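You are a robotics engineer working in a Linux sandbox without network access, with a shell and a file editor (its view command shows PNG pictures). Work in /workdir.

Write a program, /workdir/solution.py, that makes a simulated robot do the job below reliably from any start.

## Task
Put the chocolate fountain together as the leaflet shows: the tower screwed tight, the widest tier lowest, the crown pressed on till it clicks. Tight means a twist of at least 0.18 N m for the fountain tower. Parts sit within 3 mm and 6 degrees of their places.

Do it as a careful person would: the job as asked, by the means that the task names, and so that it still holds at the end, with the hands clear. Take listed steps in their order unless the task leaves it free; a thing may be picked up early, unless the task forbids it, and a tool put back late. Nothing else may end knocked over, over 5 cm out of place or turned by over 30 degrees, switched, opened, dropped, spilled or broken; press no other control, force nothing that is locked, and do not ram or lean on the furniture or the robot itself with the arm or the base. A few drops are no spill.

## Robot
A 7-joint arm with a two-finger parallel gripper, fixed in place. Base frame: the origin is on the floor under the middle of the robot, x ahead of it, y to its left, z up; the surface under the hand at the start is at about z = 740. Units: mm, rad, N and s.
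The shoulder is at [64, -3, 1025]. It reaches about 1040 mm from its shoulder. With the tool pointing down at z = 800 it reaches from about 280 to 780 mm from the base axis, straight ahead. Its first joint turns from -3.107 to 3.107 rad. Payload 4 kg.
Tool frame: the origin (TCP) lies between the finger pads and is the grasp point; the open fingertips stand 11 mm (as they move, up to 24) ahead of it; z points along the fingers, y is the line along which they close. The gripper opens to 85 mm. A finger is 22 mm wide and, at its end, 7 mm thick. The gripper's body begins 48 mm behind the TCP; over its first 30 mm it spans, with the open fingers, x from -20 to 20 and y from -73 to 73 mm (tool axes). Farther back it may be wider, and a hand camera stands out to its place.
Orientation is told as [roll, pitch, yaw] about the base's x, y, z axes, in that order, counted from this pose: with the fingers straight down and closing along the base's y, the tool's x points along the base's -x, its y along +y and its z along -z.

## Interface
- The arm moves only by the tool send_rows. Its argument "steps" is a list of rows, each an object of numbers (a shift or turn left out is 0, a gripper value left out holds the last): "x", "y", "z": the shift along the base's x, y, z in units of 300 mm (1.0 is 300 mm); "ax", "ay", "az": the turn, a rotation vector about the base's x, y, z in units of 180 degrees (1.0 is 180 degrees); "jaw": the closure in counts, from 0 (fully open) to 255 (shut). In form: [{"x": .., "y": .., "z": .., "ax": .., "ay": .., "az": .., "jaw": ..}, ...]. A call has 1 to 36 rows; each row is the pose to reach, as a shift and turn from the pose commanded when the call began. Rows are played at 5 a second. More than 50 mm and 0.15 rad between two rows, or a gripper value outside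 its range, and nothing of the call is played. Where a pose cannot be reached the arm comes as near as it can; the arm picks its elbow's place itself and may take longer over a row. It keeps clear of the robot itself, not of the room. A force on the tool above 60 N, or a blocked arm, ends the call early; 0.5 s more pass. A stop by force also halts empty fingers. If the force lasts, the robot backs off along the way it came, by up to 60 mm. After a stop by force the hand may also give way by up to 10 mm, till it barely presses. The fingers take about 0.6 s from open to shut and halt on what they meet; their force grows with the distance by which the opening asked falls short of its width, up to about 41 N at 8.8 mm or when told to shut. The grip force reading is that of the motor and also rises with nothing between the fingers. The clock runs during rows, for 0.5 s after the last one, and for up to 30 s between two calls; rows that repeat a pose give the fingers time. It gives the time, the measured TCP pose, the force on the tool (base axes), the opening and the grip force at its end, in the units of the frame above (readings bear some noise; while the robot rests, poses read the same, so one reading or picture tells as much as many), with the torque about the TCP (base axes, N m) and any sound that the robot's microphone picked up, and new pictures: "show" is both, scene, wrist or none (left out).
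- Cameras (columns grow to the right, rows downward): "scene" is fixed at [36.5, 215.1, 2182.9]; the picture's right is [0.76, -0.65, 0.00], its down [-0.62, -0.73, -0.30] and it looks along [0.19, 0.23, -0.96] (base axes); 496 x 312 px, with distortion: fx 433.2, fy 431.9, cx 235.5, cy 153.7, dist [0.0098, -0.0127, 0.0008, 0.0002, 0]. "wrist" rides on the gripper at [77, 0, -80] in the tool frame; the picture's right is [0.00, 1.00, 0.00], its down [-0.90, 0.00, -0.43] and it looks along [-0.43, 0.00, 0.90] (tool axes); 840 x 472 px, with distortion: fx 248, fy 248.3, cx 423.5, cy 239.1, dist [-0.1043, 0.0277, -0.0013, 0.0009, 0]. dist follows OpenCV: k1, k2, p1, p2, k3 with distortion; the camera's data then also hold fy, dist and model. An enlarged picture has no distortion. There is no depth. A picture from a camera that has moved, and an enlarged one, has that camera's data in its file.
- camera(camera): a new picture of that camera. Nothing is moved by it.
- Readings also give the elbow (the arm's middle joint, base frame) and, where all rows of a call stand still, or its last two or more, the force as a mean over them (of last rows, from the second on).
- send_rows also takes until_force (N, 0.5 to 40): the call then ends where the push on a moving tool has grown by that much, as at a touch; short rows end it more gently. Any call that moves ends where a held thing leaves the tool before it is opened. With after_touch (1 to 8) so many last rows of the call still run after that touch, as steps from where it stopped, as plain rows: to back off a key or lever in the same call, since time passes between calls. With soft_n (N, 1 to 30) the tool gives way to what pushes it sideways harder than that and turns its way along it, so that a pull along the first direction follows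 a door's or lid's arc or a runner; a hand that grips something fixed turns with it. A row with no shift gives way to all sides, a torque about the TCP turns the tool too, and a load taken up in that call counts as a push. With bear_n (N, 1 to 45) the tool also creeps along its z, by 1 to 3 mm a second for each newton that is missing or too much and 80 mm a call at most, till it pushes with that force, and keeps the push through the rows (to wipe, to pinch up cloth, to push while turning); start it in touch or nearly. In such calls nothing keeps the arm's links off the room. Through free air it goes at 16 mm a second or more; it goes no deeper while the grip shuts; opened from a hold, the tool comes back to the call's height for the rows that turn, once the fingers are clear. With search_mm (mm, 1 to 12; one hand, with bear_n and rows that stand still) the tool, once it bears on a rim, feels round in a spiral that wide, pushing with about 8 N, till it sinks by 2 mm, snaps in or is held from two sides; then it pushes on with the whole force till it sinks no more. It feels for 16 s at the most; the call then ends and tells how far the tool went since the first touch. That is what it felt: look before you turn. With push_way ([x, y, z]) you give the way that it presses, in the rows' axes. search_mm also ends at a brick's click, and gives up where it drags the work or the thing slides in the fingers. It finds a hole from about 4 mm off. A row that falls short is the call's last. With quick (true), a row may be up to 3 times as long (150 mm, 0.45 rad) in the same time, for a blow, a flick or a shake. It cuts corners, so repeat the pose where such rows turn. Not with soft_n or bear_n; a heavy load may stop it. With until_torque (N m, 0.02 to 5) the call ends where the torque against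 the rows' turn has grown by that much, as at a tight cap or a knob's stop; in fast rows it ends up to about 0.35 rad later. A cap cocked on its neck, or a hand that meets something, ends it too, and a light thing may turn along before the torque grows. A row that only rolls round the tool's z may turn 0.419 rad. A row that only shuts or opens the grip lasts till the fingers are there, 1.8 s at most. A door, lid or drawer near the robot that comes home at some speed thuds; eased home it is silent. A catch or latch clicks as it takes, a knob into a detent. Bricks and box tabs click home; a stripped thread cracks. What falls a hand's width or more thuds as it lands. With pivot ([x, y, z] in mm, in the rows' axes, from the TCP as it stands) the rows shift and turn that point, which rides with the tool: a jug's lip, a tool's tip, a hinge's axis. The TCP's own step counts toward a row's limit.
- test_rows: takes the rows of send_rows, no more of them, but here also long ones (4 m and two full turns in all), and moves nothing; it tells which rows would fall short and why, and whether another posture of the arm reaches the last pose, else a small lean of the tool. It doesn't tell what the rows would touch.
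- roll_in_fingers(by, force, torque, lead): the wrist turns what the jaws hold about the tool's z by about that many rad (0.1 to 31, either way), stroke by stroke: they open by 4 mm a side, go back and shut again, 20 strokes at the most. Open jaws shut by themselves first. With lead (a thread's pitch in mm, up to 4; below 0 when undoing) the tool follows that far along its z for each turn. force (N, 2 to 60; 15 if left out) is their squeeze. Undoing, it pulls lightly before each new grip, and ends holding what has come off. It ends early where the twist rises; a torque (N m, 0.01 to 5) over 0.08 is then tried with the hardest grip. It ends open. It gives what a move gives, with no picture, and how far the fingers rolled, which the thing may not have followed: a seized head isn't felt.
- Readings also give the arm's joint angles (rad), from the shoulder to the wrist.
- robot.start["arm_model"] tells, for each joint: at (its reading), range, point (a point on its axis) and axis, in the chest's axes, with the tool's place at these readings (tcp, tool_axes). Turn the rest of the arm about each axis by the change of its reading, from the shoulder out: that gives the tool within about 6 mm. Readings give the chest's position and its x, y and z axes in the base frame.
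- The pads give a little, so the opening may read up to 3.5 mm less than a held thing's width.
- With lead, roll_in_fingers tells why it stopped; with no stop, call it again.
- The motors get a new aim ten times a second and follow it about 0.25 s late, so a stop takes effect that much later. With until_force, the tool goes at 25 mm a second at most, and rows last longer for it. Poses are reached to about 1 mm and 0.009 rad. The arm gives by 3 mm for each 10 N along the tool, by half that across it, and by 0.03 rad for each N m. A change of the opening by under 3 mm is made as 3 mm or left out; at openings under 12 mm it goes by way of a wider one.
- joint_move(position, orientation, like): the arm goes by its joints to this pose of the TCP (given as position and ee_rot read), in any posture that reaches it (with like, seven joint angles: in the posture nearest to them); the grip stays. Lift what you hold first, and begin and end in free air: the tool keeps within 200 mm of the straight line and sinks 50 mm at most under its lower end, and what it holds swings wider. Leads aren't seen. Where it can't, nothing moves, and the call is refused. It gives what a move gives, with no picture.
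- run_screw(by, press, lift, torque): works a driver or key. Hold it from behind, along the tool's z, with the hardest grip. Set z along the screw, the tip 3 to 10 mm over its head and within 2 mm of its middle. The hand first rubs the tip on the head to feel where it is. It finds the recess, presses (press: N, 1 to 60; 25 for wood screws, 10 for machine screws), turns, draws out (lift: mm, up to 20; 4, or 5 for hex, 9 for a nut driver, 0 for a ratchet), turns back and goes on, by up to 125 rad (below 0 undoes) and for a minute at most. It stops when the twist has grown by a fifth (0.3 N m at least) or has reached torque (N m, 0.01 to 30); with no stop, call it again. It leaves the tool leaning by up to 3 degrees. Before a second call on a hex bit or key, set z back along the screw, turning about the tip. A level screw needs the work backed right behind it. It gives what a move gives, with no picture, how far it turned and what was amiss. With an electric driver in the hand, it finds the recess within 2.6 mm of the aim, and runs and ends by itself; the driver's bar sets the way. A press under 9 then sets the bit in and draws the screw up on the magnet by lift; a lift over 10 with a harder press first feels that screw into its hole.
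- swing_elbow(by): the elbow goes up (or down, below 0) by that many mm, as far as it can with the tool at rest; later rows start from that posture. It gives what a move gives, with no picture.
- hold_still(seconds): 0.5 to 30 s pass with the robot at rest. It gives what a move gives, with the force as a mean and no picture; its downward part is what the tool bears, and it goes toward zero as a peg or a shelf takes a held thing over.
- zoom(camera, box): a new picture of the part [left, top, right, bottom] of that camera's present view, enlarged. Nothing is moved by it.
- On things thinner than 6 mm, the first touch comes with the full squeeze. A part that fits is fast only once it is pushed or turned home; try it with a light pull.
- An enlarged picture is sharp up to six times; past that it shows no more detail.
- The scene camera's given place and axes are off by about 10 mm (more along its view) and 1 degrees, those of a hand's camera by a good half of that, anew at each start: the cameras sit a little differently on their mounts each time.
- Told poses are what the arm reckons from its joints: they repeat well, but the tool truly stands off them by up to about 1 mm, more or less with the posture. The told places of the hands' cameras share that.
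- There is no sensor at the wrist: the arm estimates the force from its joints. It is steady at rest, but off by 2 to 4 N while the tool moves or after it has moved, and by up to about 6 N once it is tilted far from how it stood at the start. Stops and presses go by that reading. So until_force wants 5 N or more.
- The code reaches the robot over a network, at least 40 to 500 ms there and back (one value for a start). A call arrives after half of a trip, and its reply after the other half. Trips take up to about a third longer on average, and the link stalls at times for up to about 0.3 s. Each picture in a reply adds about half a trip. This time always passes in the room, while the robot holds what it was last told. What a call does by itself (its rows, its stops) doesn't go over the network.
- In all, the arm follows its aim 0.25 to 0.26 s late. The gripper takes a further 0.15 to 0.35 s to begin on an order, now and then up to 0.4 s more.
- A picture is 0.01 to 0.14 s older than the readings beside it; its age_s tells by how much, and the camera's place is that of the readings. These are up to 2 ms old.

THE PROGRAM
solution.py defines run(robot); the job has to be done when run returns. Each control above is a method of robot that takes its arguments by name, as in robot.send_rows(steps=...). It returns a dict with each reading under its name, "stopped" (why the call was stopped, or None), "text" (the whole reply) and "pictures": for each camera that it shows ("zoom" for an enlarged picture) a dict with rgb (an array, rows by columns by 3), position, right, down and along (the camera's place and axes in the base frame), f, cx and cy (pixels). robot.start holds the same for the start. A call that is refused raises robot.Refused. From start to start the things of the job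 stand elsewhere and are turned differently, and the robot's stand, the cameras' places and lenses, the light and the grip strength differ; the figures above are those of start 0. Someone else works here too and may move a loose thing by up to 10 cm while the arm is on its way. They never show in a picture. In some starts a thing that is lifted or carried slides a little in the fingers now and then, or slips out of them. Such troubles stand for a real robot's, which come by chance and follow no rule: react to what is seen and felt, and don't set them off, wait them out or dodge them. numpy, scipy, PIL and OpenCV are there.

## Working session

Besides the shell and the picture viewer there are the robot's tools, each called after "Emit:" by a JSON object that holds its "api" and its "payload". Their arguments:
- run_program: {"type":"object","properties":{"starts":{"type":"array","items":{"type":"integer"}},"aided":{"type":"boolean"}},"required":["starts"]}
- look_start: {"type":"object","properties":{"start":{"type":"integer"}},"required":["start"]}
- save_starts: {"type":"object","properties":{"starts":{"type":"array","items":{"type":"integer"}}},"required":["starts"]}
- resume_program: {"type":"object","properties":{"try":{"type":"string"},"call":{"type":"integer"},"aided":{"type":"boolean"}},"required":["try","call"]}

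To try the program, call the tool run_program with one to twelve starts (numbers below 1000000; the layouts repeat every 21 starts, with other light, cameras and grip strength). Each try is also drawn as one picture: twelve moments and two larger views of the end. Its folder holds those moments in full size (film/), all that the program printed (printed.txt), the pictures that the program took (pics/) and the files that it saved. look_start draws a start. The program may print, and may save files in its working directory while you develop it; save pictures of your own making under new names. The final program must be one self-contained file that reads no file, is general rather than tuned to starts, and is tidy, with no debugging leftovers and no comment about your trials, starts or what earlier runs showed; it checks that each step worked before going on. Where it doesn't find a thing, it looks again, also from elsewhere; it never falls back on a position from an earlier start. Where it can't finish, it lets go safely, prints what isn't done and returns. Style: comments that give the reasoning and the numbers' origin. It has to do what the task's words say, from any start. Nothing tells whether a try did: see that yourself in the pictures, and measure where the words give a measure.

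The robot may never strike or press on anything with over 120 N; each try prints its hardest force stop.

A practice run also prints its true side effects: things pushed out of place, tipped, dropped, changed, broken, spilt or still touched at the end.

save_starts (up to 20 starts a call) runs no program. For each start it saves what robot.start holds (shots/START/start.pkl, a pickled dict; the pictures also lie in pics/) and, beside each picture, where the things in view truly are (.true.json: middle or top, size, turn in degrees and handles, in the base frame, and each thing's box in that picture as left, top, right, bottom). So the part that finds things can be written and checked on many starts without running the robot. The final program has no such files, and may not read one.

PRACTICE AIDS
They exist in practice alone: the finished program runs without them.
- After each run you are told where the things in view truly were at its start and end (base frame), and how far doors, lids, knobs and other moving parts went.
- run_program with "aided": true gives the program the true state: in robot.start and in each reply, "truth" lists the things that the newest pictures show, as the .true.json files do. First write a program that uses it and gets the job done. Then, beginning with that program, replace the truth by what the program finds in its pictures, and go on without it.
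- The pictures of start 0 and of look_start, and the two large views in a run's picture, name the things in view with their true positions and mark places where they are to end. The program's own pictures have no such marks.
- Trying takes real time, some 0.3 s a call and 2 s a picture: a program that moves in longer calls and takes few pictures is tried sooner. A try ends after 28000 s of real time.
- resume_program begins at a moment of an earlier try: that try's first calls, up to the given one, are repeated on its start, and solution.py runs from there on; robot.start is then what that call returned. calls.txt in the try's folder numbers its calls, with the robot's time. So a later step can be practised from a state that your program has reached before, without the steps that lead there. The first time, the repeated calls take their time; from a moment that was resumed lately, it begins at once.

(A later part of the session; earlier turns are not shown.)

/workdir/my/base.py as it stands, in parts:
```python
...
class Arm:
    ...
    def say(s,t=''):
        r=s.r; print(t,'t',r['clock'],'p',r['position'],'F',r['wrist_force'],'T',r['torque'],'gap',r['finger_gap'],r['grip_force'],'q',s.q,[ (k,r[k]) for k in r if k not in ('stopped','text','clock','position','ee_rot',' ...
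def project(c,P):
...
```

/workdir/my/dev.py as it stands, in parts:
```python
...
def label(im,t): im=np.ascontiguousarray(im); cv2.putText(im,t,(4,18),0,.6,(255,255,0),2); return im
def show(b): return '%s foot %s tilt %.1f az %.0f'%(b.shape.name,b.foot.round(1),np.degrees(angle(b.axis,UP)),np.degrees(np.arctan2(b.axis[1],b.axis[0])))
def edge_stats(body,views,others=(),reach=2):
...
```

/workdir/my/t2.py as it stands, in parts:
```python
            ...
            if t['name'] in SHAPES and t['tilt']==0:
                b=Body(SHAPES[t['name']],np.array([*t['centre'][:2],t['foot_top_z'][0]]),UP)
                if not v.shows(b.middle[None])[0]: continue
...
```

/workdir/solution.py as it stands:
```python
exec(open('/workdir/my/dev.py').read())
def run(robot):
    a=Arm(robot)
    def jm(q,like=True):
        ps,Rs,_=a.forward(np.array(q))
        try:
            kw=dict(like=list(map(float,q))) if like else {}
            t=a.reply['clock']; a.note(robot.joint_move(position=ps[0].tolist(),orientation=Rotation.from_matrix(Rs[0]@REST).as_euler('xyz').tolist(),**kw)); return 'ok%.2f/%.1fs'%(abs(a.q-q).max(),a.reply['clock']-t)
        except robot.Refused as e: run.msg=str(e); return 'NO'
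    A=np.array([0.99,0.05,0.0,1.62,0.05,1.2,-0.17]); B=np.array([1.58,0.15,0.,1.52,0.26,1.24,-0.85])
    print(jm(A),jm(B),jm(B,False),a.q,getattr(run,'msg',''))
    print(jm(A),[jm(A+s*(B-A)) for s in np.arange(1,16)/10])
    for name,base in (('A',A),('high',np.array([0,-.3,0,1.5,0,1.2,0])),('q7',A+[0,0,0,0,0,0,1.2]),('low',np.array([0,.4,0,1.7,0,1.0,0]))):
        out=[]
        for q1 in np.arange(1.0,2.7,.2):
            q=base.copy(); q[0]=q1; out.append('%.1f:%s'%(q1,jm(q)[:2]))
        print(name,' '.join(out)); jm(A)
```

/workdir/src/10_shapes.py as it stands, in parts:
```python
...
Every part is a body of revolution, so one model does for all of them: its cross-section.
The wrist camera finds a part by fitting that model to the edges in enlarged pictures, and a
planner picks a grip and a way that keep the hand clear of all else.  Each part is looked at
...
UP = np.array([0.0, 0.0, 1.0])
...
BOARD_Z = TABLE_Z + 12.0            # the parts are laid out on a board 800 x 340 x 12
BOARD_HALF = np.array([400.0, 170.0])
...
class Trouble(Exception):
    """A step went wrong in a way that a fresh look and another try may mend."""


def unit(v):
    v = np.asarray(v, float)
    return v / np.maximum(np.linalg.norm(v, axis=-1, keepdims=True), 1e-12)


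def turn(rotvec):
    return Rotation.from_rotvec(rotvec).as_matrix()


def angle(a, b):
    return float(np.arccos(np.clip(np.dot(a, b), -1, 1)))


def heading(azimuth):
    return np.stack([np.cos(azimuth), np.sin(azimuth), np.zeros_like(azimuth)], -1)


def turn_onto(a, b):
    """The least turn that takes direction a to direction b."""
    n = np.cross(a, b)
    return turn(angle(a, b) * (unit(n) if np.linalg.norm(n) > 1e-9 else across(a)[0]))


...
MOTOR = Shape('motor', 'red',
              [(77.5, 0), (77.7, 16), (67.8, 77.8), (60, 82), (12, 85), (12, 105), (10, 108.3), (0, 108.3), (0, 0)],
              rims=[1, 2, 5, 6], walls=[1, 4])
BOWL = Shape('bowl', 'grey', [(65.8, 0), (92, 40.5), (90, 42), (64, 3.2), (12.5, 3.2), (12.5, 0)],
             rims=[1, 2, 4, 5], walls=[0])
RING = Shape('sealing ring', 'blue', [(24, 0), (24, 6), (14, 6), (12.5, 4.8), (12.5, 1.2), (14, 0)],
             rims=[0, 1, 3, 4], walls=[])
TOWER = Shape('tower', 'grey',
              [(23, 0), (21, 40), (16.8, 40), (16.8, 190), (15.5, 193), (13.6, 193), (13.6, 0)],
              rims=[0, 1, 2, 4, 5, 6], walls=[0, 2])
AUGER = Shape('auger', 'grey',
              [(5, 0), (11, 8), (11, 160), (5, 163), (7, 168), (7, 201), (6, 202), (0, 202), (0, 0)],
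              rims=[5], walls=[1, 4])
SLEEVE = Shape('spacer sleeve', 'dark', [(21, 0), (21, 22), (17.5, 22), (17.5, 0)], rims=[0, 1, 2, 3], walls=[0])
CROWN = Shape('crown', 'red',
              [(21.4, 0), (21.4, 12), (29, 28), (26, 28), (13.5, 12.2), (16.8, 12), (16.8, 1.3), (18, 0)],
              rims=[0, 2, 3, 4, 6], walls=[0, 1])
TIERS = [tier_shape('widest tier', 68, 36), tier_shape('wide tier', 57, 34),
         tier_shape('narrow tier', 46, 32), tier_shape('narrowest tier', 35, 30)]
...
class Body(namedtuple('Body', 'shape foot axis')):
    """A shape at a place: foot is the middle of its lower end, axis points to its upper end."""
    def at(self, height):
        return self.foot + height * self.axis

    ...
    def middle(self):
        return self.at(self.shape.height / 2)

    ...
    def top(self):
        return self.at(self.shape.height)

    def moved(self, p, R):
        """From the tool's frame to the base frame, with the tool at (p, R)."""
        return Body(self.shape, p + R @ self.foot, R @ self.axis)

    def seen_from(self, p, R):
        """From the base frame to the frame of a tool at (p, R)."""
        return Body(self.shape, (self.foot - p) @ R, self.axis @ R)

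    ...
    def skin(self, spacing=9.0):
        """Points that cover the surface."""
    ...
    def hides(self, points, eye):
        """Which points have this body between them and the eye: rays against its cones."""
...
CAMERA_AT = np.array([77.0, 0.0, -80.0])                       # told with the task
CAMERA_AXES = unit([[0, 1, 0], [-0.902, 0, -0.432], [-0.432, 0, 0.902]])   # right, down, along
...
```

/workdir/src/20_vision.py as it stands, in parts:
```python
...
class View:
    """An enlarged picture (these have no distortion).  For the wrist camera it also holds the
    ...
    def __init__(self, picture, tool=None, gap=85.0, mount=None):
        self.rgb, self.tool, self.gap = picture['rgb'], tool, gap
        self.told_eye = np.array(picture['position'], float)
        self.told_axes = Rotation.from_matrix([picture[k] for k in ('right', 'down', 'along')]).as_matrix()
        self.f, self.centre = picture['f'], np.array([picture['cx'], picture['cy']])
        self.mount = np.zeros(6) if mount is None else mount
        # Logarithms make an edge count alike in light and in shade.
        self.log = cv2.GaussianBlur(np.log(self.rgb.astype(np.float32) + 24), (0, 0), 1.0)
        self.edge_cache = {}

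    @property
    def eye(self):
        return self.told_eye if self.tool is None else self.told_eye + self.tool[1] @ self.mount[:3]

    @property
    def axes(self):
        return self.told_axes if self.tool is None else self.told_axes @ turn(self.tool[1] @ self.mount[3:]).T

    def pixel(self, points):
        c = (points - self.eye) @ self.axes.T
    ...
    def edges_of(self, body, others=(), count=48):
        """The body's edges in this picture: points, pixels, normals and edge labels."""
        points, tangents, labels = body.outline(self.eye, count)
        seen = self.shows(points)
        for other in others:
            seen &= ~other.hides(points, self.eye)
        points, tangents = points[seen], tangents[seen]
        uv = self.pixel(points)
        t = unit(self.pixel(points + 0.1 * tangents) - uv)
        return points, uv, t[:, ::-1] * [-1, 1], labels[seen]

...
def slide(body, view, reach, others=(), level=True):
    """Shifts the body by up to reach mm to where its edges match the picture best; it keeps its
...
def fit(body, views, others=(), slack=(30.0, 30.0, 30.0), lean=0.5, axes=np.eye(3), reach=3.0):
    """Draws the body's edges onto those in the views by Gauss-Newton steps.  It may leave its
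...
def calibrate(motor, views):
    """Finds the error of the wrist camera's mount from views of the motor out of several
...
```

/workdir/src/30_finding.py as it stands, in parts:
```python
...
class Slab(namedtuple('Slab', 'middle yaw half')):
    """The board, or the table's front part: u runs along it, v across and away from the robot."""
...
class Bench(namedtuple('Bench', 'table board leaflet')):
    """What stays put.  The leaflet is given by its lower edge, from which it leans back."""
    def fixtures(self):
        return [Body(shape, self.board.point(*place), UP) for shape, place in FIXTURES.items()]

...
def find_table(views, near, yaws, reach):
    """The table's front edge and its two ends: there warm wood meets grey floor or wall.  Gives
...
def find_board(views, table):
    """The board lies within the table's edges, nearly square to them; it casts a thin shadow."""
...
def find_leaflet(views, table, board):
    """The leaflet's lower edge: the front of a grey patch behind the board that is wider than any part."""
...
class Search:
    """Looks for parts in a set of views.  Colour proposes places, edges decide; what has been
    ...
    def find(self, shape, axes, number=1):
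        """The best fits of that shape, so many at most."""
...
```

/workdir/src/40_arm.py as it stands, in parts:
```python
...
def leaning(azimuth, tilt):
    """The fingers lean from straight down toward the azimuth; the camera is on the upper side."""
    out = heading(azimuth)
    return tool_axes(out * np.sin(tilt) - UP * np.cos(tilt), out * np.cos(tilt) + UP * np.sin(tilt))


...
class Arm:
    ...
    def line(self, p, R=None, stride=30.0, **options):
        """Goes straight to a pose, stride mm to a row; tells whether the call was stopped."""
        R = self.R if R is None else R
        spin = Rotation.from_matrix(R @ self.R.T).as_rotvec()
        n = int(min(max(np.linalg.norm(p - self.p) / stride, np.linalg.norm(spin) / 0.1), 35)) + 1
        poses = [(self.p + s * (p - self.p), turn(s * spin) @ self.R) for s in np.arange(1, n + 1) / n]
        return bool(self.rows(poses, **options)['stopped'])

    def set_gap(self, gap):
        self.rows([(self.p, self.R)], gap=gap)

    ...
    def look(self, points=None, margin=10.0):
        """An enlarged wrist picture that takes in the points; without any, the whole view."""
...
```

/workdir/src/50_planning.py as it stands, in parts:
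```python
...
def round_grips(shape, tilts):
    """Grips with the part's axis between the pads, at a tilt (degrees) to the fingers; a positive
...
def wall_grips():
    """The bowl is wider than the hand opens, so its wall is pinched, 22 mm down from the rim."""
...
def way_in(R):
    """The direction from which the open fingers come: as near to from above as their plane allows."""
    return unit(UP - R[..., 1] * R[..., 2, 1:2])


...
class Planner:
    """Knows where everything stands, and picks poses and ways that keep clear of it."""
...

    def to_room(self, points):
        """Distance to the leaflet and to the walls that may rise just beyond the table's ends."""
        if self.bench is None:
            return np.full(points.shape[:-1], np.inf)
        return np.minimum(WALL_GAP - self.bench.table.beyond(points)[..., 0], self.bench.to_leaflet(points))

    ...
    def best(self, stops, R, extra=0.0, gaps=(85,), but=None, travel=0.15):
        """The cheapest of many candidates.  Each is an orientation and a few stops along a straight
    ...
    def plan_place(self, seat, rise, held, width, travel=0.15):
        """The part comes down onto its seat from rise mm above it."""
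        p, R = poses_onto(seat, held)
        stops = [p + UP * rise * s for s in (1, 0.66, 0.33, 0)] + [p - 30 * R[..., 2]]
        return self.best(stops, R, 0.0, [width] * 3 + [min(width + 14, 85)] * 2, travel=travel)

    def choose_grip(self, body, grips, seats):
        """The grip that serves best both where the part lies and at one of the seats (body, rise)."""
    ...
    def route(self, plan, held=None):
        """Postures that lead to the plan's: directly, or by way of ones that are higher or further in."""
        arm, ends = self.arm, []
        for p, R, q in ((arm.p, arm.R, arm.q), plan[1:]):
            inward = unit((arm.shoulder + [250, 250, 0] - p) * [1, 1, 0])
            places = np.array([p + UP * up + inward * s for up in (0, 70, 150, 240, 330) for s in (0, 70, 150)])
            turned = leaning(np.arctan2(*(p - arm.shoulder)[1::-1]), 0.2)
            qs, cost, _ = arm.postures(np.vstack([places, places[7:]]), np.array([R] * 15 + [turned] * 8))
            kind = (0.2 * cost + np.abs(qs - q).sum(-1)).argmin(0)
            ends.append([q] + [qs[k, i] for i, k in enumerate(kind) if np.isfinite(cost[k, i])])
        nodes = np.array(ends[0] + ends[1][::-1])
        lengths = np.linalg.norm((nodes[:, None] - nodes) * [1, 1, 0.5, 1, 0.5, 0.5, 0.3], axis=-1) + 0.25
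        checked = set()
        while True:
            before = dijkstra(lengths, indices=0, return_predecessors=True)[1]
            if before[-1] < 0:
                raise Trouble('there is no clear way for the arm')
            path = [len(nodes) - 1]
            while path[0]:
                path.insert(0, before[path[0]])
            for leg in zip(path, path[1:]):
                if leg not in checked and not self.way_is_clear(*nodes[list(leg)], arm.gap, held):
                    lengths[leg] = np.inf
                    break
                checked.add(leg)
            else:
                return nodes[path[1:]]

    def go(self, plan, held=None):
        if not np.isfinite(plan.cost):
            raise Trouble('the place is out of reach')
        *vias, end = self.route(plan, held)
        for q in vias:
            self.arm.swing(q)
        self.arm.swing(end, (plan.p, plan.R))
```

```bash
cd /workdir && cat > src/60_scout.py <<'EOF'


# --------------------------------------------------------------------------- looking around

# Views of the motor for the camera's calibration, far apart in direction, distance and place in
# the picture: azimuth from straight out, tilt, distance, spot.  The last ones are spares.
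CALIBRATION_VIEWS = [(0, 0.45, 420, (0, -0.3)), (-0.8, 0.8, 310, (0.45, -0.3)), (0.5, 0.75, 310, (-0.45, -0.2)),
                     (1.3, 0.15, 270, (0.3, 0)), (-1.4, 0.2, 270, (-0.3, -0.35)),
                     (-0.5, 0.1, 300, (0.4, 0.2)), (0.7, 0.3, 350, (-0.4, 0.1)), (-0.2, 0.7, 340, (0, 0.1))]
# Rounds of the survey, each looking from elsewhere: the camera's (u, v) over the board, the tool's
# tilt, and the (v from, v to) that the picture takes in.
SURVEY_ROUNDS = [[(200, -80, 0.35, -225, 225), (170, 0, 0.75, 20, 330), (-170, 0, 0.75, 20, 330), (-200, -80, 0.35, -225, 225)],
                 [(-290, 40, 0.4, -200, 200), (0, -140, 0.45, -225, 225), (290, 40, 0.4, -200, 200)],
                 [(90, 90, 0.4, -120, 300), (-90, 90, 0.4, -120, 300), (-320, -130, 0.4, -225, 150), (320, -130, 0.4, -225, 150)]]


class Scout:
    """Takes the camera round, and keeps the planner's picture of the table up to date."""

    def __init__(self, planner):
        self.planner, self.arm = planner, planner.arm

    def go_to_see(self, point, azimuth, tilt, distance, spot=(0, 0), held=None):
        """Puts the camera where it sees the point at that spot of its picture (in focal lengths),
        or as nearly so as the arm and the room allow.  Tells whether it got there."""
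        changes = np.array(list(itertools.product((0, -0.2, 0.2, -0.4, 0.4), (0, -0.12, 0.12, 0.25), (0, -0.1, 0.1, 0.25))))
        R = np.array([leaning(azimuth + a, tilt + t) for a, t, _ in changes])
        rays = R @ unit(np.r_[spot, 1] @ CAMERA_AXES)
        p = point - distance * (1 + changes[:, 2:]) * rays - R @ CAMERA_AT
        plan = self.planner.best([p], R, np.abs(changes) @ [2, 4, 5], [self.arm.gap])
        try:
            self.planner.go(plan, held)
        except NoWay:
            log('no way to see', point, azimuth, tilt)  # DEV
            return False
        return True

    def get_bearings(self):
        """Finds the table and the motor, and calibrates the wrist camera on the motor."""
        arm, planner = self.arm, self.planner
        # The scene camera is aimed at the work; its picture is too coarse for more than that.
        scene = arm.robot.start['pictures']['scene']
        aim = scene['position'] + np.array(scene['along']) * (BOARD_Z - scene['position'][2]) / scene['along'][2]
        out = np.arctan2(*(aim - arm.shoulder)[1::-1])
        # The hand may start beside a wall, so it first comes in and up without turning.
        arm.line(arm.shoulder + 380 * heading(out) + 85 * UP, stride=40)
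        for aside in (0, 0.15, -0.15, 0.3, -0.3):
            R = leaning(out + aside, 0.3)
            planner.go(planner.best([(arm.shoulder + 420 * heading(out + aside) + 260 * UP - R @ CAMERA_AT)[None]], R[None]))
            arm.mount[:] = 0
            overview = arm.look()
            merit, table = find_table([overview], aim + 70 * heading(out), out + np.radians(np.arange(-150, -29)), 180)
            board = Slab(table.point(0, BOARD_HALF[1] + 30 - table.half[1]), table.yaw, BOARD_HALF)
            planner.bench = Bench(table, board, Slab(board.point(0, BOARD_HALF[1] + 15), table.yaw, table.half))
            seeds = list(Search([overview], planner.bench).seeds(MOTOR, [UP], 1))
            log('table', merit, table.middle, np.degrees(table.yaw), table.half, 'motor', seeds)  # DEV
            if merit < 0.04 or not seeds:
                continue
            motor, views = Body(MOTOR, np.r_[seeds[0][0][:2], BOARD_Z], UP), []
            for azimuth, *rest in CALIBRATION_VIEWS:
                if len(views) < 5 and self.go_to_see(motor.at(80), out + azimuth, *rest):
                    views.append(arm.look(motor.skin(30), 25))
            motor, misfit = calibrate(motor, views) if views else (motor, np.inf)
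            log('calibrated', misfit, arm.mount[:3], np.degrees(arm.mount[3:]), motor.foot)  # DEV
            if misfit < 5:       # standard deviations
                planner.built, self.overview = [motor], overview
                return
        raise Trouble('the motor is not to be seen')

    def sweep(self, places, held=None):
        board, views = self.planner.bench.board, []
        for u, v, tilt, near, far in places:
            point, eye = board.point(u, (near + far) / 2), board.point(u, v, BOARD_Z + 470)
            x, y, z = CAMERA_AXES @ ((point - eye) @ leaning(board.yaw + np.pi / 2, tilt))
            if self.go_to_see(point, board.yaw + np.pi / 2, tilt, np.linalg.norm(point - eye), (x / z, y / z), held):
                views.append(self.arm.look(board.point(*np.meshgrid([u - 270, u + 270], [near, far])).reshape(-1, 3), 0))
        return views

    def find_stack(self, views):
        """The motor, with all that is on it, may have been moved by up to 100 mm."""
        built = self.planner.built
        widest = max(built, key=lambda body: body.shape.radius)
        others = [body for body in built if body is not widest]
        fits = [fit(slide(widest, view, 125, others)[1], views, slack=(10, 10, 1), lean=0.01) for view in views]
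        seen = max(fits, key=lambda f: f.first)
        log('stack', seen.match, seen.first, seen.body.foot - widest.foot)  # DEV
        if seen.first < 0.35:
            raise Trouble('the motor is not to be seen')
        self.planner.shift_stack(seen.body.foot - widest.foot)

    def survey(self, wanted):
        """Finds the wanted shapes (a list with repeats), looking from further places while any is missing."""
        planner, views = self.planner, []
        for places in SURVEY_ROUNDS:
            views += self.sweep(places)
            if not planner.surveyed:
                table, wide = planner.bench.table, views + [self.overview]
                table = find_table(wide, table.middle, table.yaw + np.radians(np.arange(-3, 3.1, 0.2)), 45)[1]
                board = find_board(views, table)
                planner.bench = Bench(table, board, find_leaflet(wide, table, board))
            self.find_stack(views)
            search, found = Search(views, planner.bench, planner.built + planner.bench.fixtures()[:2]), []
            # What is easily told by colour or size goes first and is then out of the way.
            for shape in [BOWL, RING, CROWN] + TIERS + [AUGER, TOWER, SLEEVE]:
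                if shape in wanted:
                    found += search.find(shape, LYING + [UP] if shape is TOWER else [UP], wanted.count(shape))
            planner.loose, planner.surveyed = [seen.body for seen in found], True
            for seen in found: log('  found', show(seen.body), search.merit(seen))  # DEV
            dbg('survey', views, search.known)  # DEV
            if len(found) == len(wanted):
                break
EOF
cat > src/70_job.py <<'EOF'


# --------------------------------------------------------------------------------- the job

# height: of the part's foot over the motor's; guide: what it is threaded onto or into;
# tilts: the grips that leave room for the hand there (degrees between fingers and axis).
Step = namedtuple('Step', 'shape height guide tilts')
TOWER_FOOT = 94.0
ABOVE, BESIDE = (0, 15, -15, 30, -30, 45, 60), (60, 68, 76)
STEPS = [Step(BOWL, 85.0, MOTOR, None), Step(RING, 88.2, MOTOR, ABOVE),
         Step(TOWER, TOWER_FOOT, MOTOR, (60, 75, 90, 45, 105, 0)), Step(AUGER, 108.0, TOWER, ABOVE)]
for k, tier in enumerate(TIERS):     # a collar and a sleeve take up 40 mm of the tower between them
    if k:
        STEPS.append(Step(SLEEVE, TOWER_FOOT + 18 + 40 * k, TOWER, BESIDE))
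    STEPS.append(Step(tier, TOWER_FOOT + 58 + 40 * k - tier.height, TOWER, BESIDE + ((45, 30, 15, 0) if k == 3 else ())))
STEPS.append(Step(CROWN, TOWER_FOOT + 181, TOWER, ABOVE))

TOUCH = 7.0       # N; the force reading is off by up to 4 N while the arm moves


class Job:
    def __init__(self, robot):
        self.arm = Arm(robot)
        self.planner = Planner(self.arm)
        self.scout = Scout(self.planner)
        self.steps = list(STEPS)
        self.grip = None

    def seat(self, step):
        """Where the part is to sit, and from how far above that it is lowered."""
        motor = self.planner.built[0]
        seat = Body(step.shape, motor.at(step.height), UP)
        return seat, max(body.top[2] for body in self.planner.built) + 22 - seat.foot[2]

    def others(self, but=None):
        planner = self.planner
        return [body for body in planner.loose + planner.built + planner.bench.fixtures() if body is not but]

    # ---- picking up

    def fetch(self, step):
        planner = self.planner
        grips = list(wall_grips() if step.shape is BOWL else round_grips(step.shape, step.tilts))
        choices = [(*planner.choose_grip(body, grips, [self.seat(step)]), body)
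                   for body in planner.loose if body.shape is step.shape]
        if not choices:
            raise Trouble('the %s is not to be seen' % step.shape.name)
        cost, choice, body = min(choices, key=lambda c: c[0])
        if choice is None:
            raise Trouble('there is no room to grip the %s' % step.shape.name)
        log('grip', step.shape.name, cost, 'tilt', np.degrees(np.arctan2(choice[0].held.axis[0], -choice[0].held.axis[2])), choice[0].held.foot, 'open', choice[1])  # DEV
        self.take(body, *choice[:3])
        self.arm.line(self.arm.p + UP * (60 if step.shape is AUGER else 35), stride=12)
        self.check_held()

    def take(self, body, grip, opening, plan):
        """Looks at the part twice on the way in, and shuts the fingers on it."""
        arm, planner = self.arm, self.planner
        arm.set_gap(opening)
        planner.go(plan)
        seen, views, others = body, [], self.others(body)
        for distance in (22, 0):
            views.append(arm.look(seen.skin(), 14))
            guess = seen if len(views) > 1 else slide(seen, views[0], 8, others)[1]
            result = fit(guess, views, others, slack=(4, 4, 2), lean=0.06)
            log('  seen', show(result.body), 'moved', result.body.middle - seen.middle, result.match, result.first)  # DEV
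            dbg('take', views[-1:], [result.body], others)  # DEV
            seen = result.body
            if result.match < 0.4:
                raise Trouble('the %s is no longer where it was' % body.shape.name)
            R = turn_onto(body.axis, seen.axis) @ plan.R
            p = seen.foot - R @ grip.held.foot
            if arm.line(p + distance * way_in(R), R, stride=10, until_force=TOUCH):
                log('  touch', arm.reply['stopped'], arm.p - p, arm.reply['wrist_force'])  # DEV
                if distance or np.linalg.norm(arm.p - p) > 3:
                    raise Trouble('the fingers met something on their way to the %s' % body.shape.name)
        arm.set_gap(0)
        log('  gap', arm.gap, arm.reply['grip_force'], arm.reply['wrist_force'])  # DEV
        self.grip = grip._replace(held=seen.seen_from(arm.p, arm.R))
        planner.loose = [other for other in planner.loose if other is not body]
        self.check_held()

    def check_held(self):
        # The pads give, so the opening reads up to 3.5 mm short.
        if not max(self.grip.width - 6, 1.5) < self.arm.gap < self.grip.width + 4:
            name, self.grip = self.grip.held.shape.name, None
            raise Trouble('the %s is not in the fingers' % name)

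    def measure_held(self):
        """The part settles, and may slide or swivel between the pads, but it stays midway between them."""
        arm = self.arm
        self.check_held()
        body = self.grip.held.moved(arm.p, arm.R)
        view = arm.look(body.skin(), 10)
        pinch, fits = arm.p + 10 * arm.R[:, 2], []
        for swivel in (0, -0.1, 0.1, -0.2, 0.2):
            R = turn(swivel * arm.R[:, 1])
            guess = slide(Body(body.shape, pinch + R @ (body.foot - pinch), R @ body.axis), view, 5, level=False)[1]
            fits.append(fit(guess, [view], self.planner.built, slack=(3, 2, 3), lean=(0.04, 0.1, 0.04), axes=arm.R))
        seen = max(fits, key=lambda f: f.match - 0.2 * angle(f.body.axis, body.axis))
        held = seen.body.seen_from(arm.p, arm.R)
        log('  held', held.foot - self.grip.held.foot, np.degrees(np.cross(self.grip.held.axis, held.axis)), 'y', held.middle[1], [round(f.match, 2) for f in fits])  # DEV
        dbg('held', [view], [seen.body], self.planner.built)  # DEV
        self.grip = self.grip._replace(held=held)

    # ---- putting on

    def sight_guide(self, step):
        """Measures the top of the stud or the tower from both sides, without turning the hand: the
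        camera's errors are then the same as on the held part, and cancel."""
        arm, planner = self.arm, self.planner
        guide = next(body for body in planner.built if body.shape is step.guide)
        rest = [body for body in planner.built if body is not guide]
        home, R, views = arm.p, arm.R, []
        aside = unit(np.cross(UP, np.cross(R[:, 1], UP)))
        for side in (1, -1):
            shifts = np.array([side * a * aside + b * np.cross(UP, aside)
                               for a in (20, 40, 70, 110) for b in (0, -35, 35, -70, 70, -120, 120)])
            merits = []
            for shift in shifts:
                points = View.planned(home + shift, R, arm.gap).edges_of(
                    guide, rest + [self.grip.held.moved(home + shift, R)])[0]
                merits.append(np.sum(points[:, 2] > guide.top[2] - 25))
            cost = 6 * (1 - np.array(merits) / max(max(merits), 1)) + np.linalg.norm(shifts, axis=1) / 80
            plan = planner.best([home + shifts], np.array([R] * len(shifts)), cost, [arm.gap], travel=0.5)
            log('  vantage', (plan.p - home) @ aside, (plan.p - home) @ np.cross(UP, aside), plan.cost, max(merits))  # DEV
            if np.isfinite(plan.cost):
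                if arm.line(plan.p, R, stride=20):
                    raise Trouble('the arm was stopped: %s' % arm.reply['stopped'])
                views.append(arm.look(guide.skin()[guide.skin()[:, 2] > guide.top[2] - 30], 12))
                views[-1].held = self.grip.held.moved(arm.p, arm.R)
        guess = slide(guide, views[0], 8, rest)[1]
        seen = fit(guess, views, rest, slack=(4, 4, 2), lean=0.005)
        log('  guide', seen.body.top - guide.top, seen.match, seen.first)  # DEV
        dbg('guide', views, [seen.body], rest)  # DEV
        if seen.match < 0.35:
            raise Trouble('the motor is no longer where it was')
        planner.shift_stack(seen.body.top - guide.top)
        return seen.body.top[2] - guide.top[2]

    def pose_for(self, seat):
        """The pose nearest to the present one at which the held part would sit there."""
        R = turn_onto(self.arm.R @ self.grip.held.axis, seat.axis) @ self.arm.R
        return seat.foot - R @ self.grip.held.foot, R

    def put_on(self, step):
        arm, planner = self.arm, self.planner
        seat, rise = self.seat(step)
        planner.go(planner.plan_place(seat, rise, self.grip.held, self.grip.width), self.grip.held)
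        self.measure_held()
        p, R = self.pose_for(seat)
        arm.line(p + rise * UP, R, stride=10)
        bias = self.sight_guide(step)
        seat = self.seat(step)[0]
        seat = seat._replace(foot=seat.foot + bias * UP)
        p, R = self.pose_for(seat)
        arm.line(p + rise * UP, R, stride=20)
        self.measure_held()
        p, R = self.pose_for(seat)
        arm.line(p + (rise - 14) * UP, R, stride=8)
        stopped = arm.line(p - 4 * UP, R, stride=6, until_force=TOUCH)
        log('  down', arm.reply['stopped'], arm.p - p, arm.reply['wrist_force'], arm.reply['torque'])  # DEV
        self.measure_held()
        log('  part at', show(self.grip.held.moved(arm.p, arm.R)), 'seat', seat.foot)  # DEV
        truth(self, step.shape)  # DEV
        self.let_go()
        truth(self, step.shape)  # DEV
        planner.built.append(self.seat(step)[0])

    def let_go(self):
        arm = self.arm
        arm.set_gap(min(self.grip.width + 14, 85))
        self.grip = None
        arm.line(arm.p - 45 * arm.R[:, 2], stride=12)

    def run(self):
        self.scout.get_bearings()
        self.scout.survey([step.shape for step in self.steps])
        for step in self.steps[:3]:
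            self.fetch(step)
            self.put_on(step)


def run(robot):
    Job(robot).run()
EOF
python3 - <<'EOF'
import re
p='/workdir/src/10_shapes.py'; s=open(p).read()
s=s.replace('''may mend."""

''','''may mend."""


class NoWay(Trouble):
    """The planner found no safe way to a pose; nothing has moved."""

''',1); open(p,'w').write(s)
p='/workdir/src/50_planning.py'; s=open(p).read()
s=s.replace("raise Trouble('there is no clear way","raise NoWay('there is no clear way").replace("raise Trouble('the place is out of reach')","raise NoWay('the place is out of reach')")
s=s.replace('''    def to_room(self''','''    def shift_stack(self, shift):
        self.built = [body._replace(foot=body.foot + shift * [1, 1, 0]) for body in self.built]

    def to_room(self''',1)
open(p,'w').write(s)
p='/workdir/src/20_vision.py'; s=open(p).read()
s=s.replace('''        self.edge_cache = {}

''','''        self.edge_cache = {}
        self.held = None       # a part in the fingers, which hides others

    @classmethod
    def planned(cls, p, R, gap):
        """A blank view, at a third of the size, that tells what the camera would see from a pose."""
        right, down, along = CAMERA_AXES @ R.T
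        return cls(dict(rgb=np.zeros((148, 280, 3)), position=p + R @ CAMERA_AT, right=right, down=down, along=along,
                        f=83.0, cx=140.0, cy=74.0), (p, R), gap)

''',1)
s=s.replace('''        for other in others:
            seen &= ~other.hides(points, self.eye)
''','''        for other in [*others, self.held]:
            if other is not None and seen.any():
                seen[seen] = ~other.hides(points[seen], self.eye)
''',1)
open(p,'w').write(s)
EOF
cat > my/devtail.py <<'EOF'

# ---- development helpers
np.set_printoptions(precision=2,suppress=True,linewidth=170)
import time as _time
_T0=_time.time(); _N=[0]
def log(*a): print(*[np.round(x,2) if isinstance(x,(float,np.floating,np.ndarray)) else x for x in a],flush=True)
def show(b): return '%s foot %s tilt %.1f az %.0f'%(b.shape.name,b.foot.round(1),np.degrees(angle(b.axis,UP)),np.degrees(np.arctan2(b.axis[1],b.axis[0])))
def dbg(name,views,bodies,others=()):
    import pickle,os
    os.makedirs('dbg',exist_ok=True)
    _N[0]+=1
    for k,view in enumerate(views):
        im=view.rgb.copy()
        for b in bodies:
            _,uv,_,_=view.edges_of(b,[o for o in list(bodies)+list(others) if o is not b],96)
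            for q in uv: cv2.circle(im,tuple(np.round(q*16).astype(int)),12,(0,255,0),-1,cv2.LINE_AA,4)
        cv2.imwrite('dbg/%03d_%s%d.jpg'%(_N[0],name,k),im[...,::-1])
    pk=lambda b:None if b is None else (b.shape.name,b.foot,b.axis)
    pickle.dump(dict(views=[dict(pic=dict(rgb=cv2.imencode('.png',v.rgb)[1],position=v.told_eye,right=v.told_axes[0],down=v.told_axes[1],along=v.told_axes[2],f=v.f,cx=v.centre[0],cy=v.centre[1]),tool=v.tool,gap=v.gap,mount=v.mount.copy(),held=pk(v.held)) for v in views],bodies=[pk(b) for b in bodies],others=[pk(b) for b in others]),open('dbg/%03d_%s.pkl'%(_N[0],name),'wb'))
    print('    [dbg %03d %s]'%(_N[0],name))
def truth(job,shape):
    if 'truth' not in job.arm.robot.start: return
    T=job.arm.robot.camera(camera='wrist').get('truth',[])
    for t in T:
        if shape.name in t['name'] and (shape.name!='wide tier' or t['name']=='wide tier') or 'motor' in t['name']: print('  TRUTH',t['name'],t['centre'],t['foot_top_z'],'tilt',t['tilt'],'yaw',t['yaw'])
EOF
cat > my/build.py <<'EOF'
import glob,sys
s=''.join(open(f).read() for f in sorted(glob.glob('/workdir/src/*.py')))
if 'final' in sys.argv: s=''.join(l for l in s.splitlines(True) if '# DEV' not in l)
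else:
    s+=open('/workdir/my/devtail.py').read()
    for a in sys.argv[1:]: s+='\n'+open(a).read()
compile(s,'solution.py','exec'); open('/workdir/solution.py','w').write(s); print(len(s.splitlines()),'lines')
EOF
python3 my/build.py
```

```text
1388 lines
```

Emit:
{"api": "run_program", "payload": {"starts": [0,3], "aided": true}}

```text
start 0: the program crashed; ended at 192 s after 108 calls; force stops 0; side effects: choc tower is still touched; picture: runs/016_start0/film.png
truly, at the start (base frame, mm): fountain motor middle [261.0, 524.0, 806.0], turned -45.0 degrees; fountain bowl middle [114.0, 788.0, 773.0], turned -45.0 degrees; sealing ring middle [263.0, 719.0, 763.0], turned -45.0 degrees; spiral auger middle [523.0, 456.0, 853.0], turned -45.0 degrees; widest tier middle [85.0, 596.0, 770.0], turned -45.0 degrees; spacer sleeve middle [226.0, 380.0, 763.0], turned 138.0 degrees; wide tier middle [329.0, 344.0, 769.0], turned -45.0 degrees; spacer sleeve middle [611.0, 320.0, 763.0], turned -144.0 degrees; narrow tier middle [-34.0, 688.0, 768.0], turned -45.0 degrees; spacer sleeve middle [543.0, 357.0, 763.0], turned -42.0 degrees; narrowest tier middle [411.0, 243.0, 767.0], turned -45.0 degrees; fountain tower middle [429.0, 513.0, 772.0], turned -118.0 degrees; fountain crown middle [496.0, 197.0, 766.0], turned -34.0 degrees; fountain board middle [275.0, 538.0, 766.0], turned -45.0 degrees
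truly, at the end (base frame, mm): fountain motor middle [261.0, 524.0, 806.0], turned -45.0 degrees; fountain bowl middle [260.0, 525.0, 858.0], turned -24.0 degrees; sealing ring middle [261.0, 524.0, 844.0], turned -54.0 degrees; spiral auger middle [523.0, 456.0, 853.0], turned -45.0 degrees; widest tier middle [85.0, 596.0, 770.0], turned -45.0 degrees; spacer sleeve middle [226.0, 380.0, 763.0], turned 138.0 degrees; wide tier middle [329.0, 344.0, 769.0], turned -45.0 degrees; spacer sleeve middle [611.0, 320.0, 763.0], turned -144.0 degrees; narrow tier middle [-34.0, 688.0, 768.0], turned -45.0 degrees; spacer sleeve middle [543.0, 357.0, 763.0], turned -42.0 degrees; narrowest tier middle [411.0, 243.0, 767.0], turned -45.0 degrees; fountain tower middle [275.0, 445.0, 1002.0], turned -15.0 degrees; fountain crown middle [496.0, 197.0, 766.0], turned -34.0 degrees; fountain board middle [275.0, 539.0, 766.0], turned -45.0 degrees
g 009 take]
  gap 46.7 40.7 [0.2, -0.9, -0.9]
  held [-0.25  0.86 -0.79] [-0.65  0.32 -0.17] y 0.75 [np.float64(0.74), np.float64(0.77), np.float64(0.92), np.float64(0.76), np.float64(0.92)]
    [dbg 010 held]
  vantage 20.0 -35.0 0.62 54
  vantage -20.0 -35.0 0.68 54
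  guide [-0.51  0.81 -0.53] 0.85 0.0
    [dbg 011 guide]
  held [ 0.03 -0.01 -0.03] [-0.11  0.03 -0.03] y 0.74 [np.float64(0.76), np.float64(0.76), np.float64(0.9), np.float64(0.76), np.float64(0.92)]
    [dbg 012 held]
  down stopped in row 7: the force on the tool changed by as much as was asked; the commanded pose now lies on the row's line, as far along as the tool got [ 1.05  0.03 18.5 ] [-0.2, -0.9, -0.3] [-0.04, -0.07, 0.04]
  held [-0.07 -0.    0.08] [-0.13 -0.17 -0.03] y 0.73 [np.float64(0.96), np.float64(0.96), np.float64(0.96), np.float64(0.96), np.float64(0.67)]
    [dbg 013 held]
  part at sealing ring foot [262.6 525.3 857.2] tilt 0.2 az 174 seat [261.63 524.84 839.67]
  TRUTH fountain motor [261.0, 524.0, 806.0] [752.0, 860.0] tilt 0 yaw -45.0
  TRUTH sealing ring [261.0, 525.0, 860.0] [857.0, 863.0] tilt 0 yaw -54.0
  TRUTH fountain motor [261.0, 524.0, 806.0] [752.0, 860.0] tilt 0 yaw -45.0
  TRUTH sealing ring [261.0, 524.0, 844.0] [841.0, 847.0] tilt 0 yaw -54.0
grip tower 2.97 tilt 90.0 [-150.      0.     16.95] open 51.6
  seen tower foot [470.9 602.8 781.6] tilt 95.3 az -118 moved [-1.23  2.82 -2.58] 0.62 0.05
    [dbg 014 take]
  seen tower foot [470.9 603.1 781.8] tilt 95.4 az -118 moved [0.   0.29 0.04] 0.61 0.05
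    [dbg 015 take]
  gap 34.0 41.0 [-0.5, 0.0, 0.7]
  held [-1.34 -0.01 -0.08] [0.   0.32 0.15] y 0.31 [np.float64(0.63), np.float64(0.51), np.float64(0.64), np.float64(0.42), np.float64(0.47)]
    [dbg 016 held]
  vantage 40.0 -70.0 3.71 8
  vantage -40.0 -70.0 2.13 7
  guide [0. 0. 0.] 0.0 0.0
    [dbg 017 guide]
Traceback (most recent call last):
  File "solution.py", line 1363, in run
    Job(robot).run()
    ~~~~~~~~~~~~~~^^
  File "solution.py", line 1359, in run
    self.put_on(step)
    ~~~~~~~~~~~^^^^^^
  File "solution.py", line 1331, in put_on
    bias = self.sight_guide(step)
  File "solution.py", line 1315, in sight_guide
    raise Trouble('the motor is no longer where it was')
<run_path>.Trouble: the motor is no longer where it was

start 3: the program crashed; ended at 170 s after 103 calls; force stops 0; side effects: choc bowl on the floor; choc tower is still touched; picture: runs/016_start3/film.png
truly, at the start (base frame, mm): fountain motor middle [283.0, 304.0, 806.0], turned 136.0 degrees; fountain bowl middle [199.0, 646.0, 773.0], turned -45.0 degrees; sealing ring middle [347.0, 575.0, 763.0], turned -45.0 degrees; spiral auger middle [605.0, 310.0, 853.0], turned -45.0 degrees; widest tier middle [169.0, 453.0, 770.0], turned -45.0 degrees; spacer sleeve middle [698.0, 150.0, 758.0], turned 98.0 degrees; wide tier middle [460.0, 250.0, 769.0], turned -126.0 degrees; spacer sleeve middle [405.0, 407.0, 763.0], turned 2.0 degrees; narrow tier middle [50.0, 547.0, 768.0], turned -45.0 degrees; spacer sleeve middle [758.0, 241.0, 758.0], turned 34.0 degrees; narrowest tier middle [535.0, 120.0, 767.0], turned 141.0 degrees; fountain tower middle [332.0, 442.0, 772.0], turned -157.0 degrees; fountain crown middle [629.0, 192.0, 766.0], turned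 129.0 degrees; fountain board middle [358.0, 395.0, 766.0], turned -45.0 degrees
truly, at the end (base frame, mm): fountain motor middle [282.0, 303.0, 806.0], turned 135.0 degrees; fountain bowl middle [241.0, 43.0, 67.0], turned -130.0 degrees; spiral auger middle [605.0, 310.0, 853.0], turned -45.0 degrees; widest tier middle [169.0, 453.0, 770.0], turned -45.0 degrees; spacer sleeve middle [698.0, 150.0, 758.0], turned 98.0 degrees; wide tier middle [460.0, 250.0, 769.0], turned -126.0 degrees; spacer sleeve middle [405.0, 407.0, 763.0], turned 2.0 degrees; narrow tier middle [50.0, 547.0, 768.0], turned -45.0 degrees; spacer sleeve middle [758.0, 241.0, 758.0], turned 34.0 degrees; narrowest tier middle [535.0, 120.0, 767.0], turned 141.0 degrees; fountain tower middle [329.0, 177.0, 995.0], turned -52.0 degrees; fountain crown middle [629.0, 192.0, 766.0], turned 129.0 degrees; fountain board middle [358.0, 395.0, 766.0], turned -45.0 degrees
.27 -0.63  0.01] y 0.09 [np.float64(0.96), np.float64(0.96), np.float64(0.96), np.float64(0.96), np.float64(0.64)]
    [dbg 010 held]
  vantage 20.0 -35.0 0.62 54
  vantage -20.0 -35.0 0.67 54
  guide [ 0.31 -0.21 -0.55] 0.83 0.0
    [dbg 011 guide]
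  held [ 0.05 -0.   -0.07] [-0.06  0.1  -0.  ] y 0.08 [np.float64(0.96), np.float64(0.88), np.float64(0.96), np.float64(0.5), np.float64(0.63)]
    [dbg 012 held]
  down stopped in row 9: the force on the tool changed by as much as was asked; the commanded pose now lies on the row's line, as far along as the tool got [-0.15 -0.65  2.05] [1.1, -1.0, 1.7] [0.1, 0.34, 0.06]
  held [-0.09  0.    0.27] [-0.07  0.   -0.  ] y 0.08 [np.float64(0.98), np.float64(0.98), np.float64(0.98), np.float64(0.61), np.float64(0.66)]
    [dbg 013 held]
  part at sealing ring foot [283.2 303.5 841.1] tilt 0.5 az -98 seat [283.52 303.54 839.65]
  TRUTH fountain motor [283.0, 304.0, 806.0] [752.0, 860.0] tilt 0 yaw 136.0
  TRUTH sealing ring [282.0, 305.0, 845.0] [841.0, 848.0] tilt 1 yaw -58.0
  TRUTH fountain motor [283.0, 304.0, 806.0] [752.0, 860.0] tilt 0 yaw 136.0
  TRUTH sealing ring [283.0, 305.0, 844.0] [841.0, 847.0] tilt 0 yaw -58.0
grip tower 2.16 tilt 75.0 [-72.44   0.    31.36] open 51.6
  seen tower foot [416.7 476.8 782.9] tilt 95.3 az -156 moved [-3.04 -6.85 -1.  ] 0.59 0.33
    [dbg 014 take]
  seen tower foot [422.  475.3 776.2] tilt 91.6 az -158 moved [ 3.78  1.27 -0.46] 0.85 0.77
    [dbg 015 take]
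  gap 33.6 37.8 [3.0, 0.5, -0.9]
Traceback (most recent call last):
  File "solution.py", line 1363, in run
    Job(robot).run()
    ~~~~~~~~~~~~~~^^
  File "solution.py", line 1359, in run
    self.put_on(step)
    ~~~~~~~~~~~^^^^^^
  File "solution.py", line 1327, in put_on
    planner.go(planner.plan_place(seat, rise, self.grip.held, self.grip.width), self.grip.held)
    ~~~~~~~~~~^^^^^^^^^^^^^^^^^^^^^^^^^^^^^^^^^^^^^^^^^^^^^^^^^^^^^^^^^^^^^^^^^^^^^^^^^^^^^^^^^
  File "solution.py", line 1066, in go
    self.arm.swing(q)
    ~~~~~~~~~~~~~~^^^
  File "solution.py", line 857, in swing
    raise Trouble('the arm fell short on its way: %s' % self.reply['stopped'])
<run_path>.Trouble: the arm fell short on its way: the arm was blocked (forearm on something outside); the commanded pose is now the measured one
```

```bash
cd /workdir && cat runs/016_start3/printed.txt | head -90; cat runs/016_start3/calls.txt | cut -c1-220 | sed -n 40,110p
```

```text
table 0.12 [400.92 445.46 752.  ] -44.36 [465.5 270. ] motor [(array([276.6 , 305.48, 752.  ]), array([0., 0., 1.]))]
calibrated 3.36 [-7.75  3.91  6.28] [-0.05  0.6   0.46] [283.36 304.27 752.  ]
stack 0.72 0.8 [-0.38  1.24 -0.34]
  found bowl foot [199.8 646.8 754.1] tilt 0.1 az -177 0.72
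  found sealing ring foot [348.  576.  761.5] tilt 1.2 az -5 0.72
  found crown foot [629.6 193.2 751.2] tilt 0.9 az -37 0.78
  found widest tier foot [169.9 454.8 753.1] tilt 0.5 az -86 0.73
  found wide tier foot [459.9 251.8 751.3] tilt 1.8 az -111 0.74
  found narrow tier foot [ 51.2 547.4 749.2] tilt 1.7 az 149 0.7
  found narrowest tier foot [533.3 122.6 752.2] tilt 3.6 az -63 0.6
  found auger foot [605.1 310.4 752.3] tilt 0.3 az -64 0.82
  found tower foot [419.  485.5 782.2] tilt 94.3 az -155 0.49
  found spacer sleeve foot [756.9 240.2 744.6] tilt 22.6 az 17 0.7
  found spacer sleeve foot [696.8 153.4 744.3] tilt 22.6 az -45 0.68
  found spacer sleeve foot [406.  409.  750.4] tilt 3.5 az -79 0.56
    [dbg 001 survey]
grip bowl 1.32 tilt 0.0 [  0.   -54.03  86.07] open 22.0
  seen bowl foot [200.4 645.7 753.8] tilt 0.4 az -89 moved [ 0.58 -1.2  -0.25] 0.7 0.65
    [dbg 002 take]
  seen bowl foot [200.6 645.8 753.8] tilt 0.4 az -99 moved [ 0.2   0.06 -0.03] 0.69 0.58
    [dbg 003 take]
  gap 3.5 34.5 [-1.3, -0.5, 2.6]
  held [ 2.57  0.62 -0.46] [ 0.02 -0.72  0.46] y -64.22 [np.float64(0.73), np.float64(0.49), np.float64(0.41), np.float64(0.24), np.float64(0.18)]
    [dbg 004 held]
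  vantage 70.0 -120.0 2.08 45
  vantage -70.0 -35.0 1.73 54
  guide [ 0.22 -1.76  0.01] 0.73 0.78
    [dbg 005 guide]
  held [ 0.12  0.16 -0.17] [-0.1  -0.09  0.06] y -64.1 [np.float64(0.76), np.float64(0.44), np.float64(0.4), np.float64(0.19), np.float64(0.17)]
    [dbg 006 held]
  down stopped in row 6: the force on the tool changed by as much as was asked; the commanded pose now lies on the row's line, as far along as the tool got [ 0.56 -0.3   1.5 ] [0.3, 0.1, -1.4] [-0.09, -0.22, -0.08]
  held [-0.16 -0.35 -0.54] [ 0.16 -0.16  0.11] y -64.4 [np.float64(0.7), np.float64(0.31), np.float64(0.34), np.float64(0.24), np.float64(0.16)]
    [dbg 007 held]
  part at bowl foot [283.2 304.  839. ] tilt 0.3 az -46 seat [283.21 303.75 837.01]
  TRUTH fountain motor [283.0, 304.0, 806.0] [752.0, 860.0] tilt 0 yaw 136.0
  TRUTH fountain bowl [282.0, 304.0, 858.0] [837.0, 880.0] tilt 0 yaw -17.0
  TRUTH fountain motor [283.0, 304.0, 806.0] [752.0, 860.0] tilt 0 yaw 136.0
  TRUTH fountain bowl [282.0, 304.0, 858.0] [837.0, 879.0] tilt 0 yaw -17.0
grip sealing ring 0.88 tilt 0.0 [ 0.    0.   22.06] open 66
  seen sealing ring foot [348.2 574.2 759.9] tilt 0.4 az -52 moved [ 0.23 -1.81 -1.65] 0.96 0.99
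    [dbg 008 take]
  seen sealing ring foot [348.3 574.1 759.7] tilt 0.2 az -56 moved [ 0.08 -0.05 -0.15] 0.98 0.99
    [dbg 009 take]
  gap 46.4 38.0 [3.1, -2.0, -0.5]
  held [-0.32  0.56 -0.9 ] [-1.27 -0.63  0.01] y 0.09 [np.float64(0.96), np.float64(0.96), np.float64(0.96), np.float64(0.96), np.float64(0.64)]
    [dbg 010 held]
  vantage 20.0 -35.0 0.62 54
  vantage -20.0 -35.0 0.67 54
  guide [ 0.31 -0.21 -0.55] 0.83 0.0
    [dbg 011 guide]
  held [ 0.05 -0.   -0.07] [-0.06  0.1  -0.  ] y 0.08 [np.float64(0.96), np.float64(0.88), np.float64(0.96), np.float64(0.5), np.float64(0.63)]
    [dbg 012 held]
  down stopped in row 9: the force on the tool changed by as much as was asked; the commanded pose now lies on the row's line, as far along as the tool got [-0.15 -0.65  2.05] [1.1, -1.0, 1.7] [0.1, 0.34, 0.06]
  held [-0.09  0.    0.27] [-0.07  0.   -0.  ] y 0.08 [np.float64(0.98), np.float64(0.98), np.float64(0.98), np.float64(0.61), np.float64(0.66)]
    [dbg 013 held]
  part at sealing ring foot [283.2 303.5 841.1] tilt 0.5 az -98 seat [283.52 303.54 839.65]
  TRUTH fountain motor [283.0, 304.0, 806.0] [752.0, 860.0] tilt 0 yaw 136.0
  TRUTH sealing ring [282.0, 305.0, 845.0] [841.0, 848.0] tilt 1 yaw -58.0
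  TRUTH fountain motor [283.0, 304.0, 806.0] [752.0, 860.0] tilt 0 yaw 136.0
  TRUTH sealing ring [283.0, 305.0, 844.0] [841.0, 847.0] tilt 0 yaw -58.0
grip tower 2.16 tilt 75.0 [-72.44   0.    31.36] open 51.6
  seen tower foot [416.7 476.8 782.9] tilt 95.3 az -156 moved [-3.04 -6.85 -1.  ] 0.59 0.33
    [dbg 014 take]
  seen tower foot [422.  475.3 776.2] tilt 91.6 az -158 moved [ 3.78  1.27 -0.46] 0.85 0.77
    [dbg 015 take]
  gap 33.6 37.8 [3.0, 0.5, -0.9]
Traceback (most recent call last):
  File "solution.py", line 1363, in run
    Job(robot).run()
    ~~~~~~~~~~~~~~^^
  File "solution.py", line 1359, in run
    self.put_on(step)
    ~~~~~~~~~~~^^^^^^
  File "solution.py", line 1327, in put_on
    planner.go(planner.plan_place(seat, rise, self.grip.held, self.grip.width), self.grip.held)
    ~~~~~~~~~~^^^^^^^^^^^^^^^^^^^^^^^^^^^^^^^^^^^^^^^^^^^^^^^^^^^^^^^^^^^^^^^^^^^^^^^^^^^^^^^^^
  File "solution.py", line 1066, in go
    self.arm.swing(q)
    ~~~~~~~~~~~~~~^^^
  File "solution.py", line 857, in swing
    raise Trouble('the arm fell short on its way: %s' % self.reply['stopped'])
<run_path>.Trouble: the arm fell short on its way: the arm was blocked (forearm on something outside); the commanded pose is now the measured one
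40 93.6 s joint_move
41 96.3 s joint_move
42 96.3 s zoom
43 98.5 s send_rows
44 98.5 s zoom
45 100.1 s send_rows
46 101.4 s send_rows
47 102.6 s send_rows
48 104.1 s joint_move
49 107.0 s joint_move
50 107.1 s zoom
51 108.0 s send_rows
52 110.0 s send_rows
53 110.0 s zoom
54 112.5 s send_rows
55 112.5 s zoom
56 114.0 s send_rows
57 114.0 s zoom
58 115.1 s send_rows
59 117.4 s send_rows
60 117.5 s zoom
61 117.7 s camera
62 118.8 s send_rows
63 120.2 s send_rows
64 120.2 s camera
65 122.2 s send_rows
66 123.4 s joint_move
67 126.0 s joint_move
68 126.0 s zoom
69 128.3 s send_rows
70 128.3 s zoom
71 129.9 s send_rows
72 131.5 s send_rows
73 132.7 s send_rows
74 134.7 s joint_move
75 136.7 s joint_move
76 136.7 s zoom
77 137.6 s send_rows
78 138.8 s send_rows
79 138.9 s zoom
80 139.9 s send_rows
81 139.9 s zoom
82 141.2 s send_rows
83 141.2 s zoom
84 142.3 s send_rows
85 145.2 s send_rows
86 145.2 s zoom
87 145.4 s camera
88 146.4 s send_rows
89 147.7 s send_rows
90 147.8 s camera
91 149.7 s send_rows
92 152.2 s joint_move
93 154.7 s joint_move
94 156.2 s joint_move
95 156.3 s zoom
96 158.6 s send_rows
97 158.6 s zoom
98 160.3 s send_rows
99 161.9 s send_rows
100 163.1 s send_rows
101 164.7 s joint_move
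102 167.1 s joint_move
103 169.5 s joint_move
```

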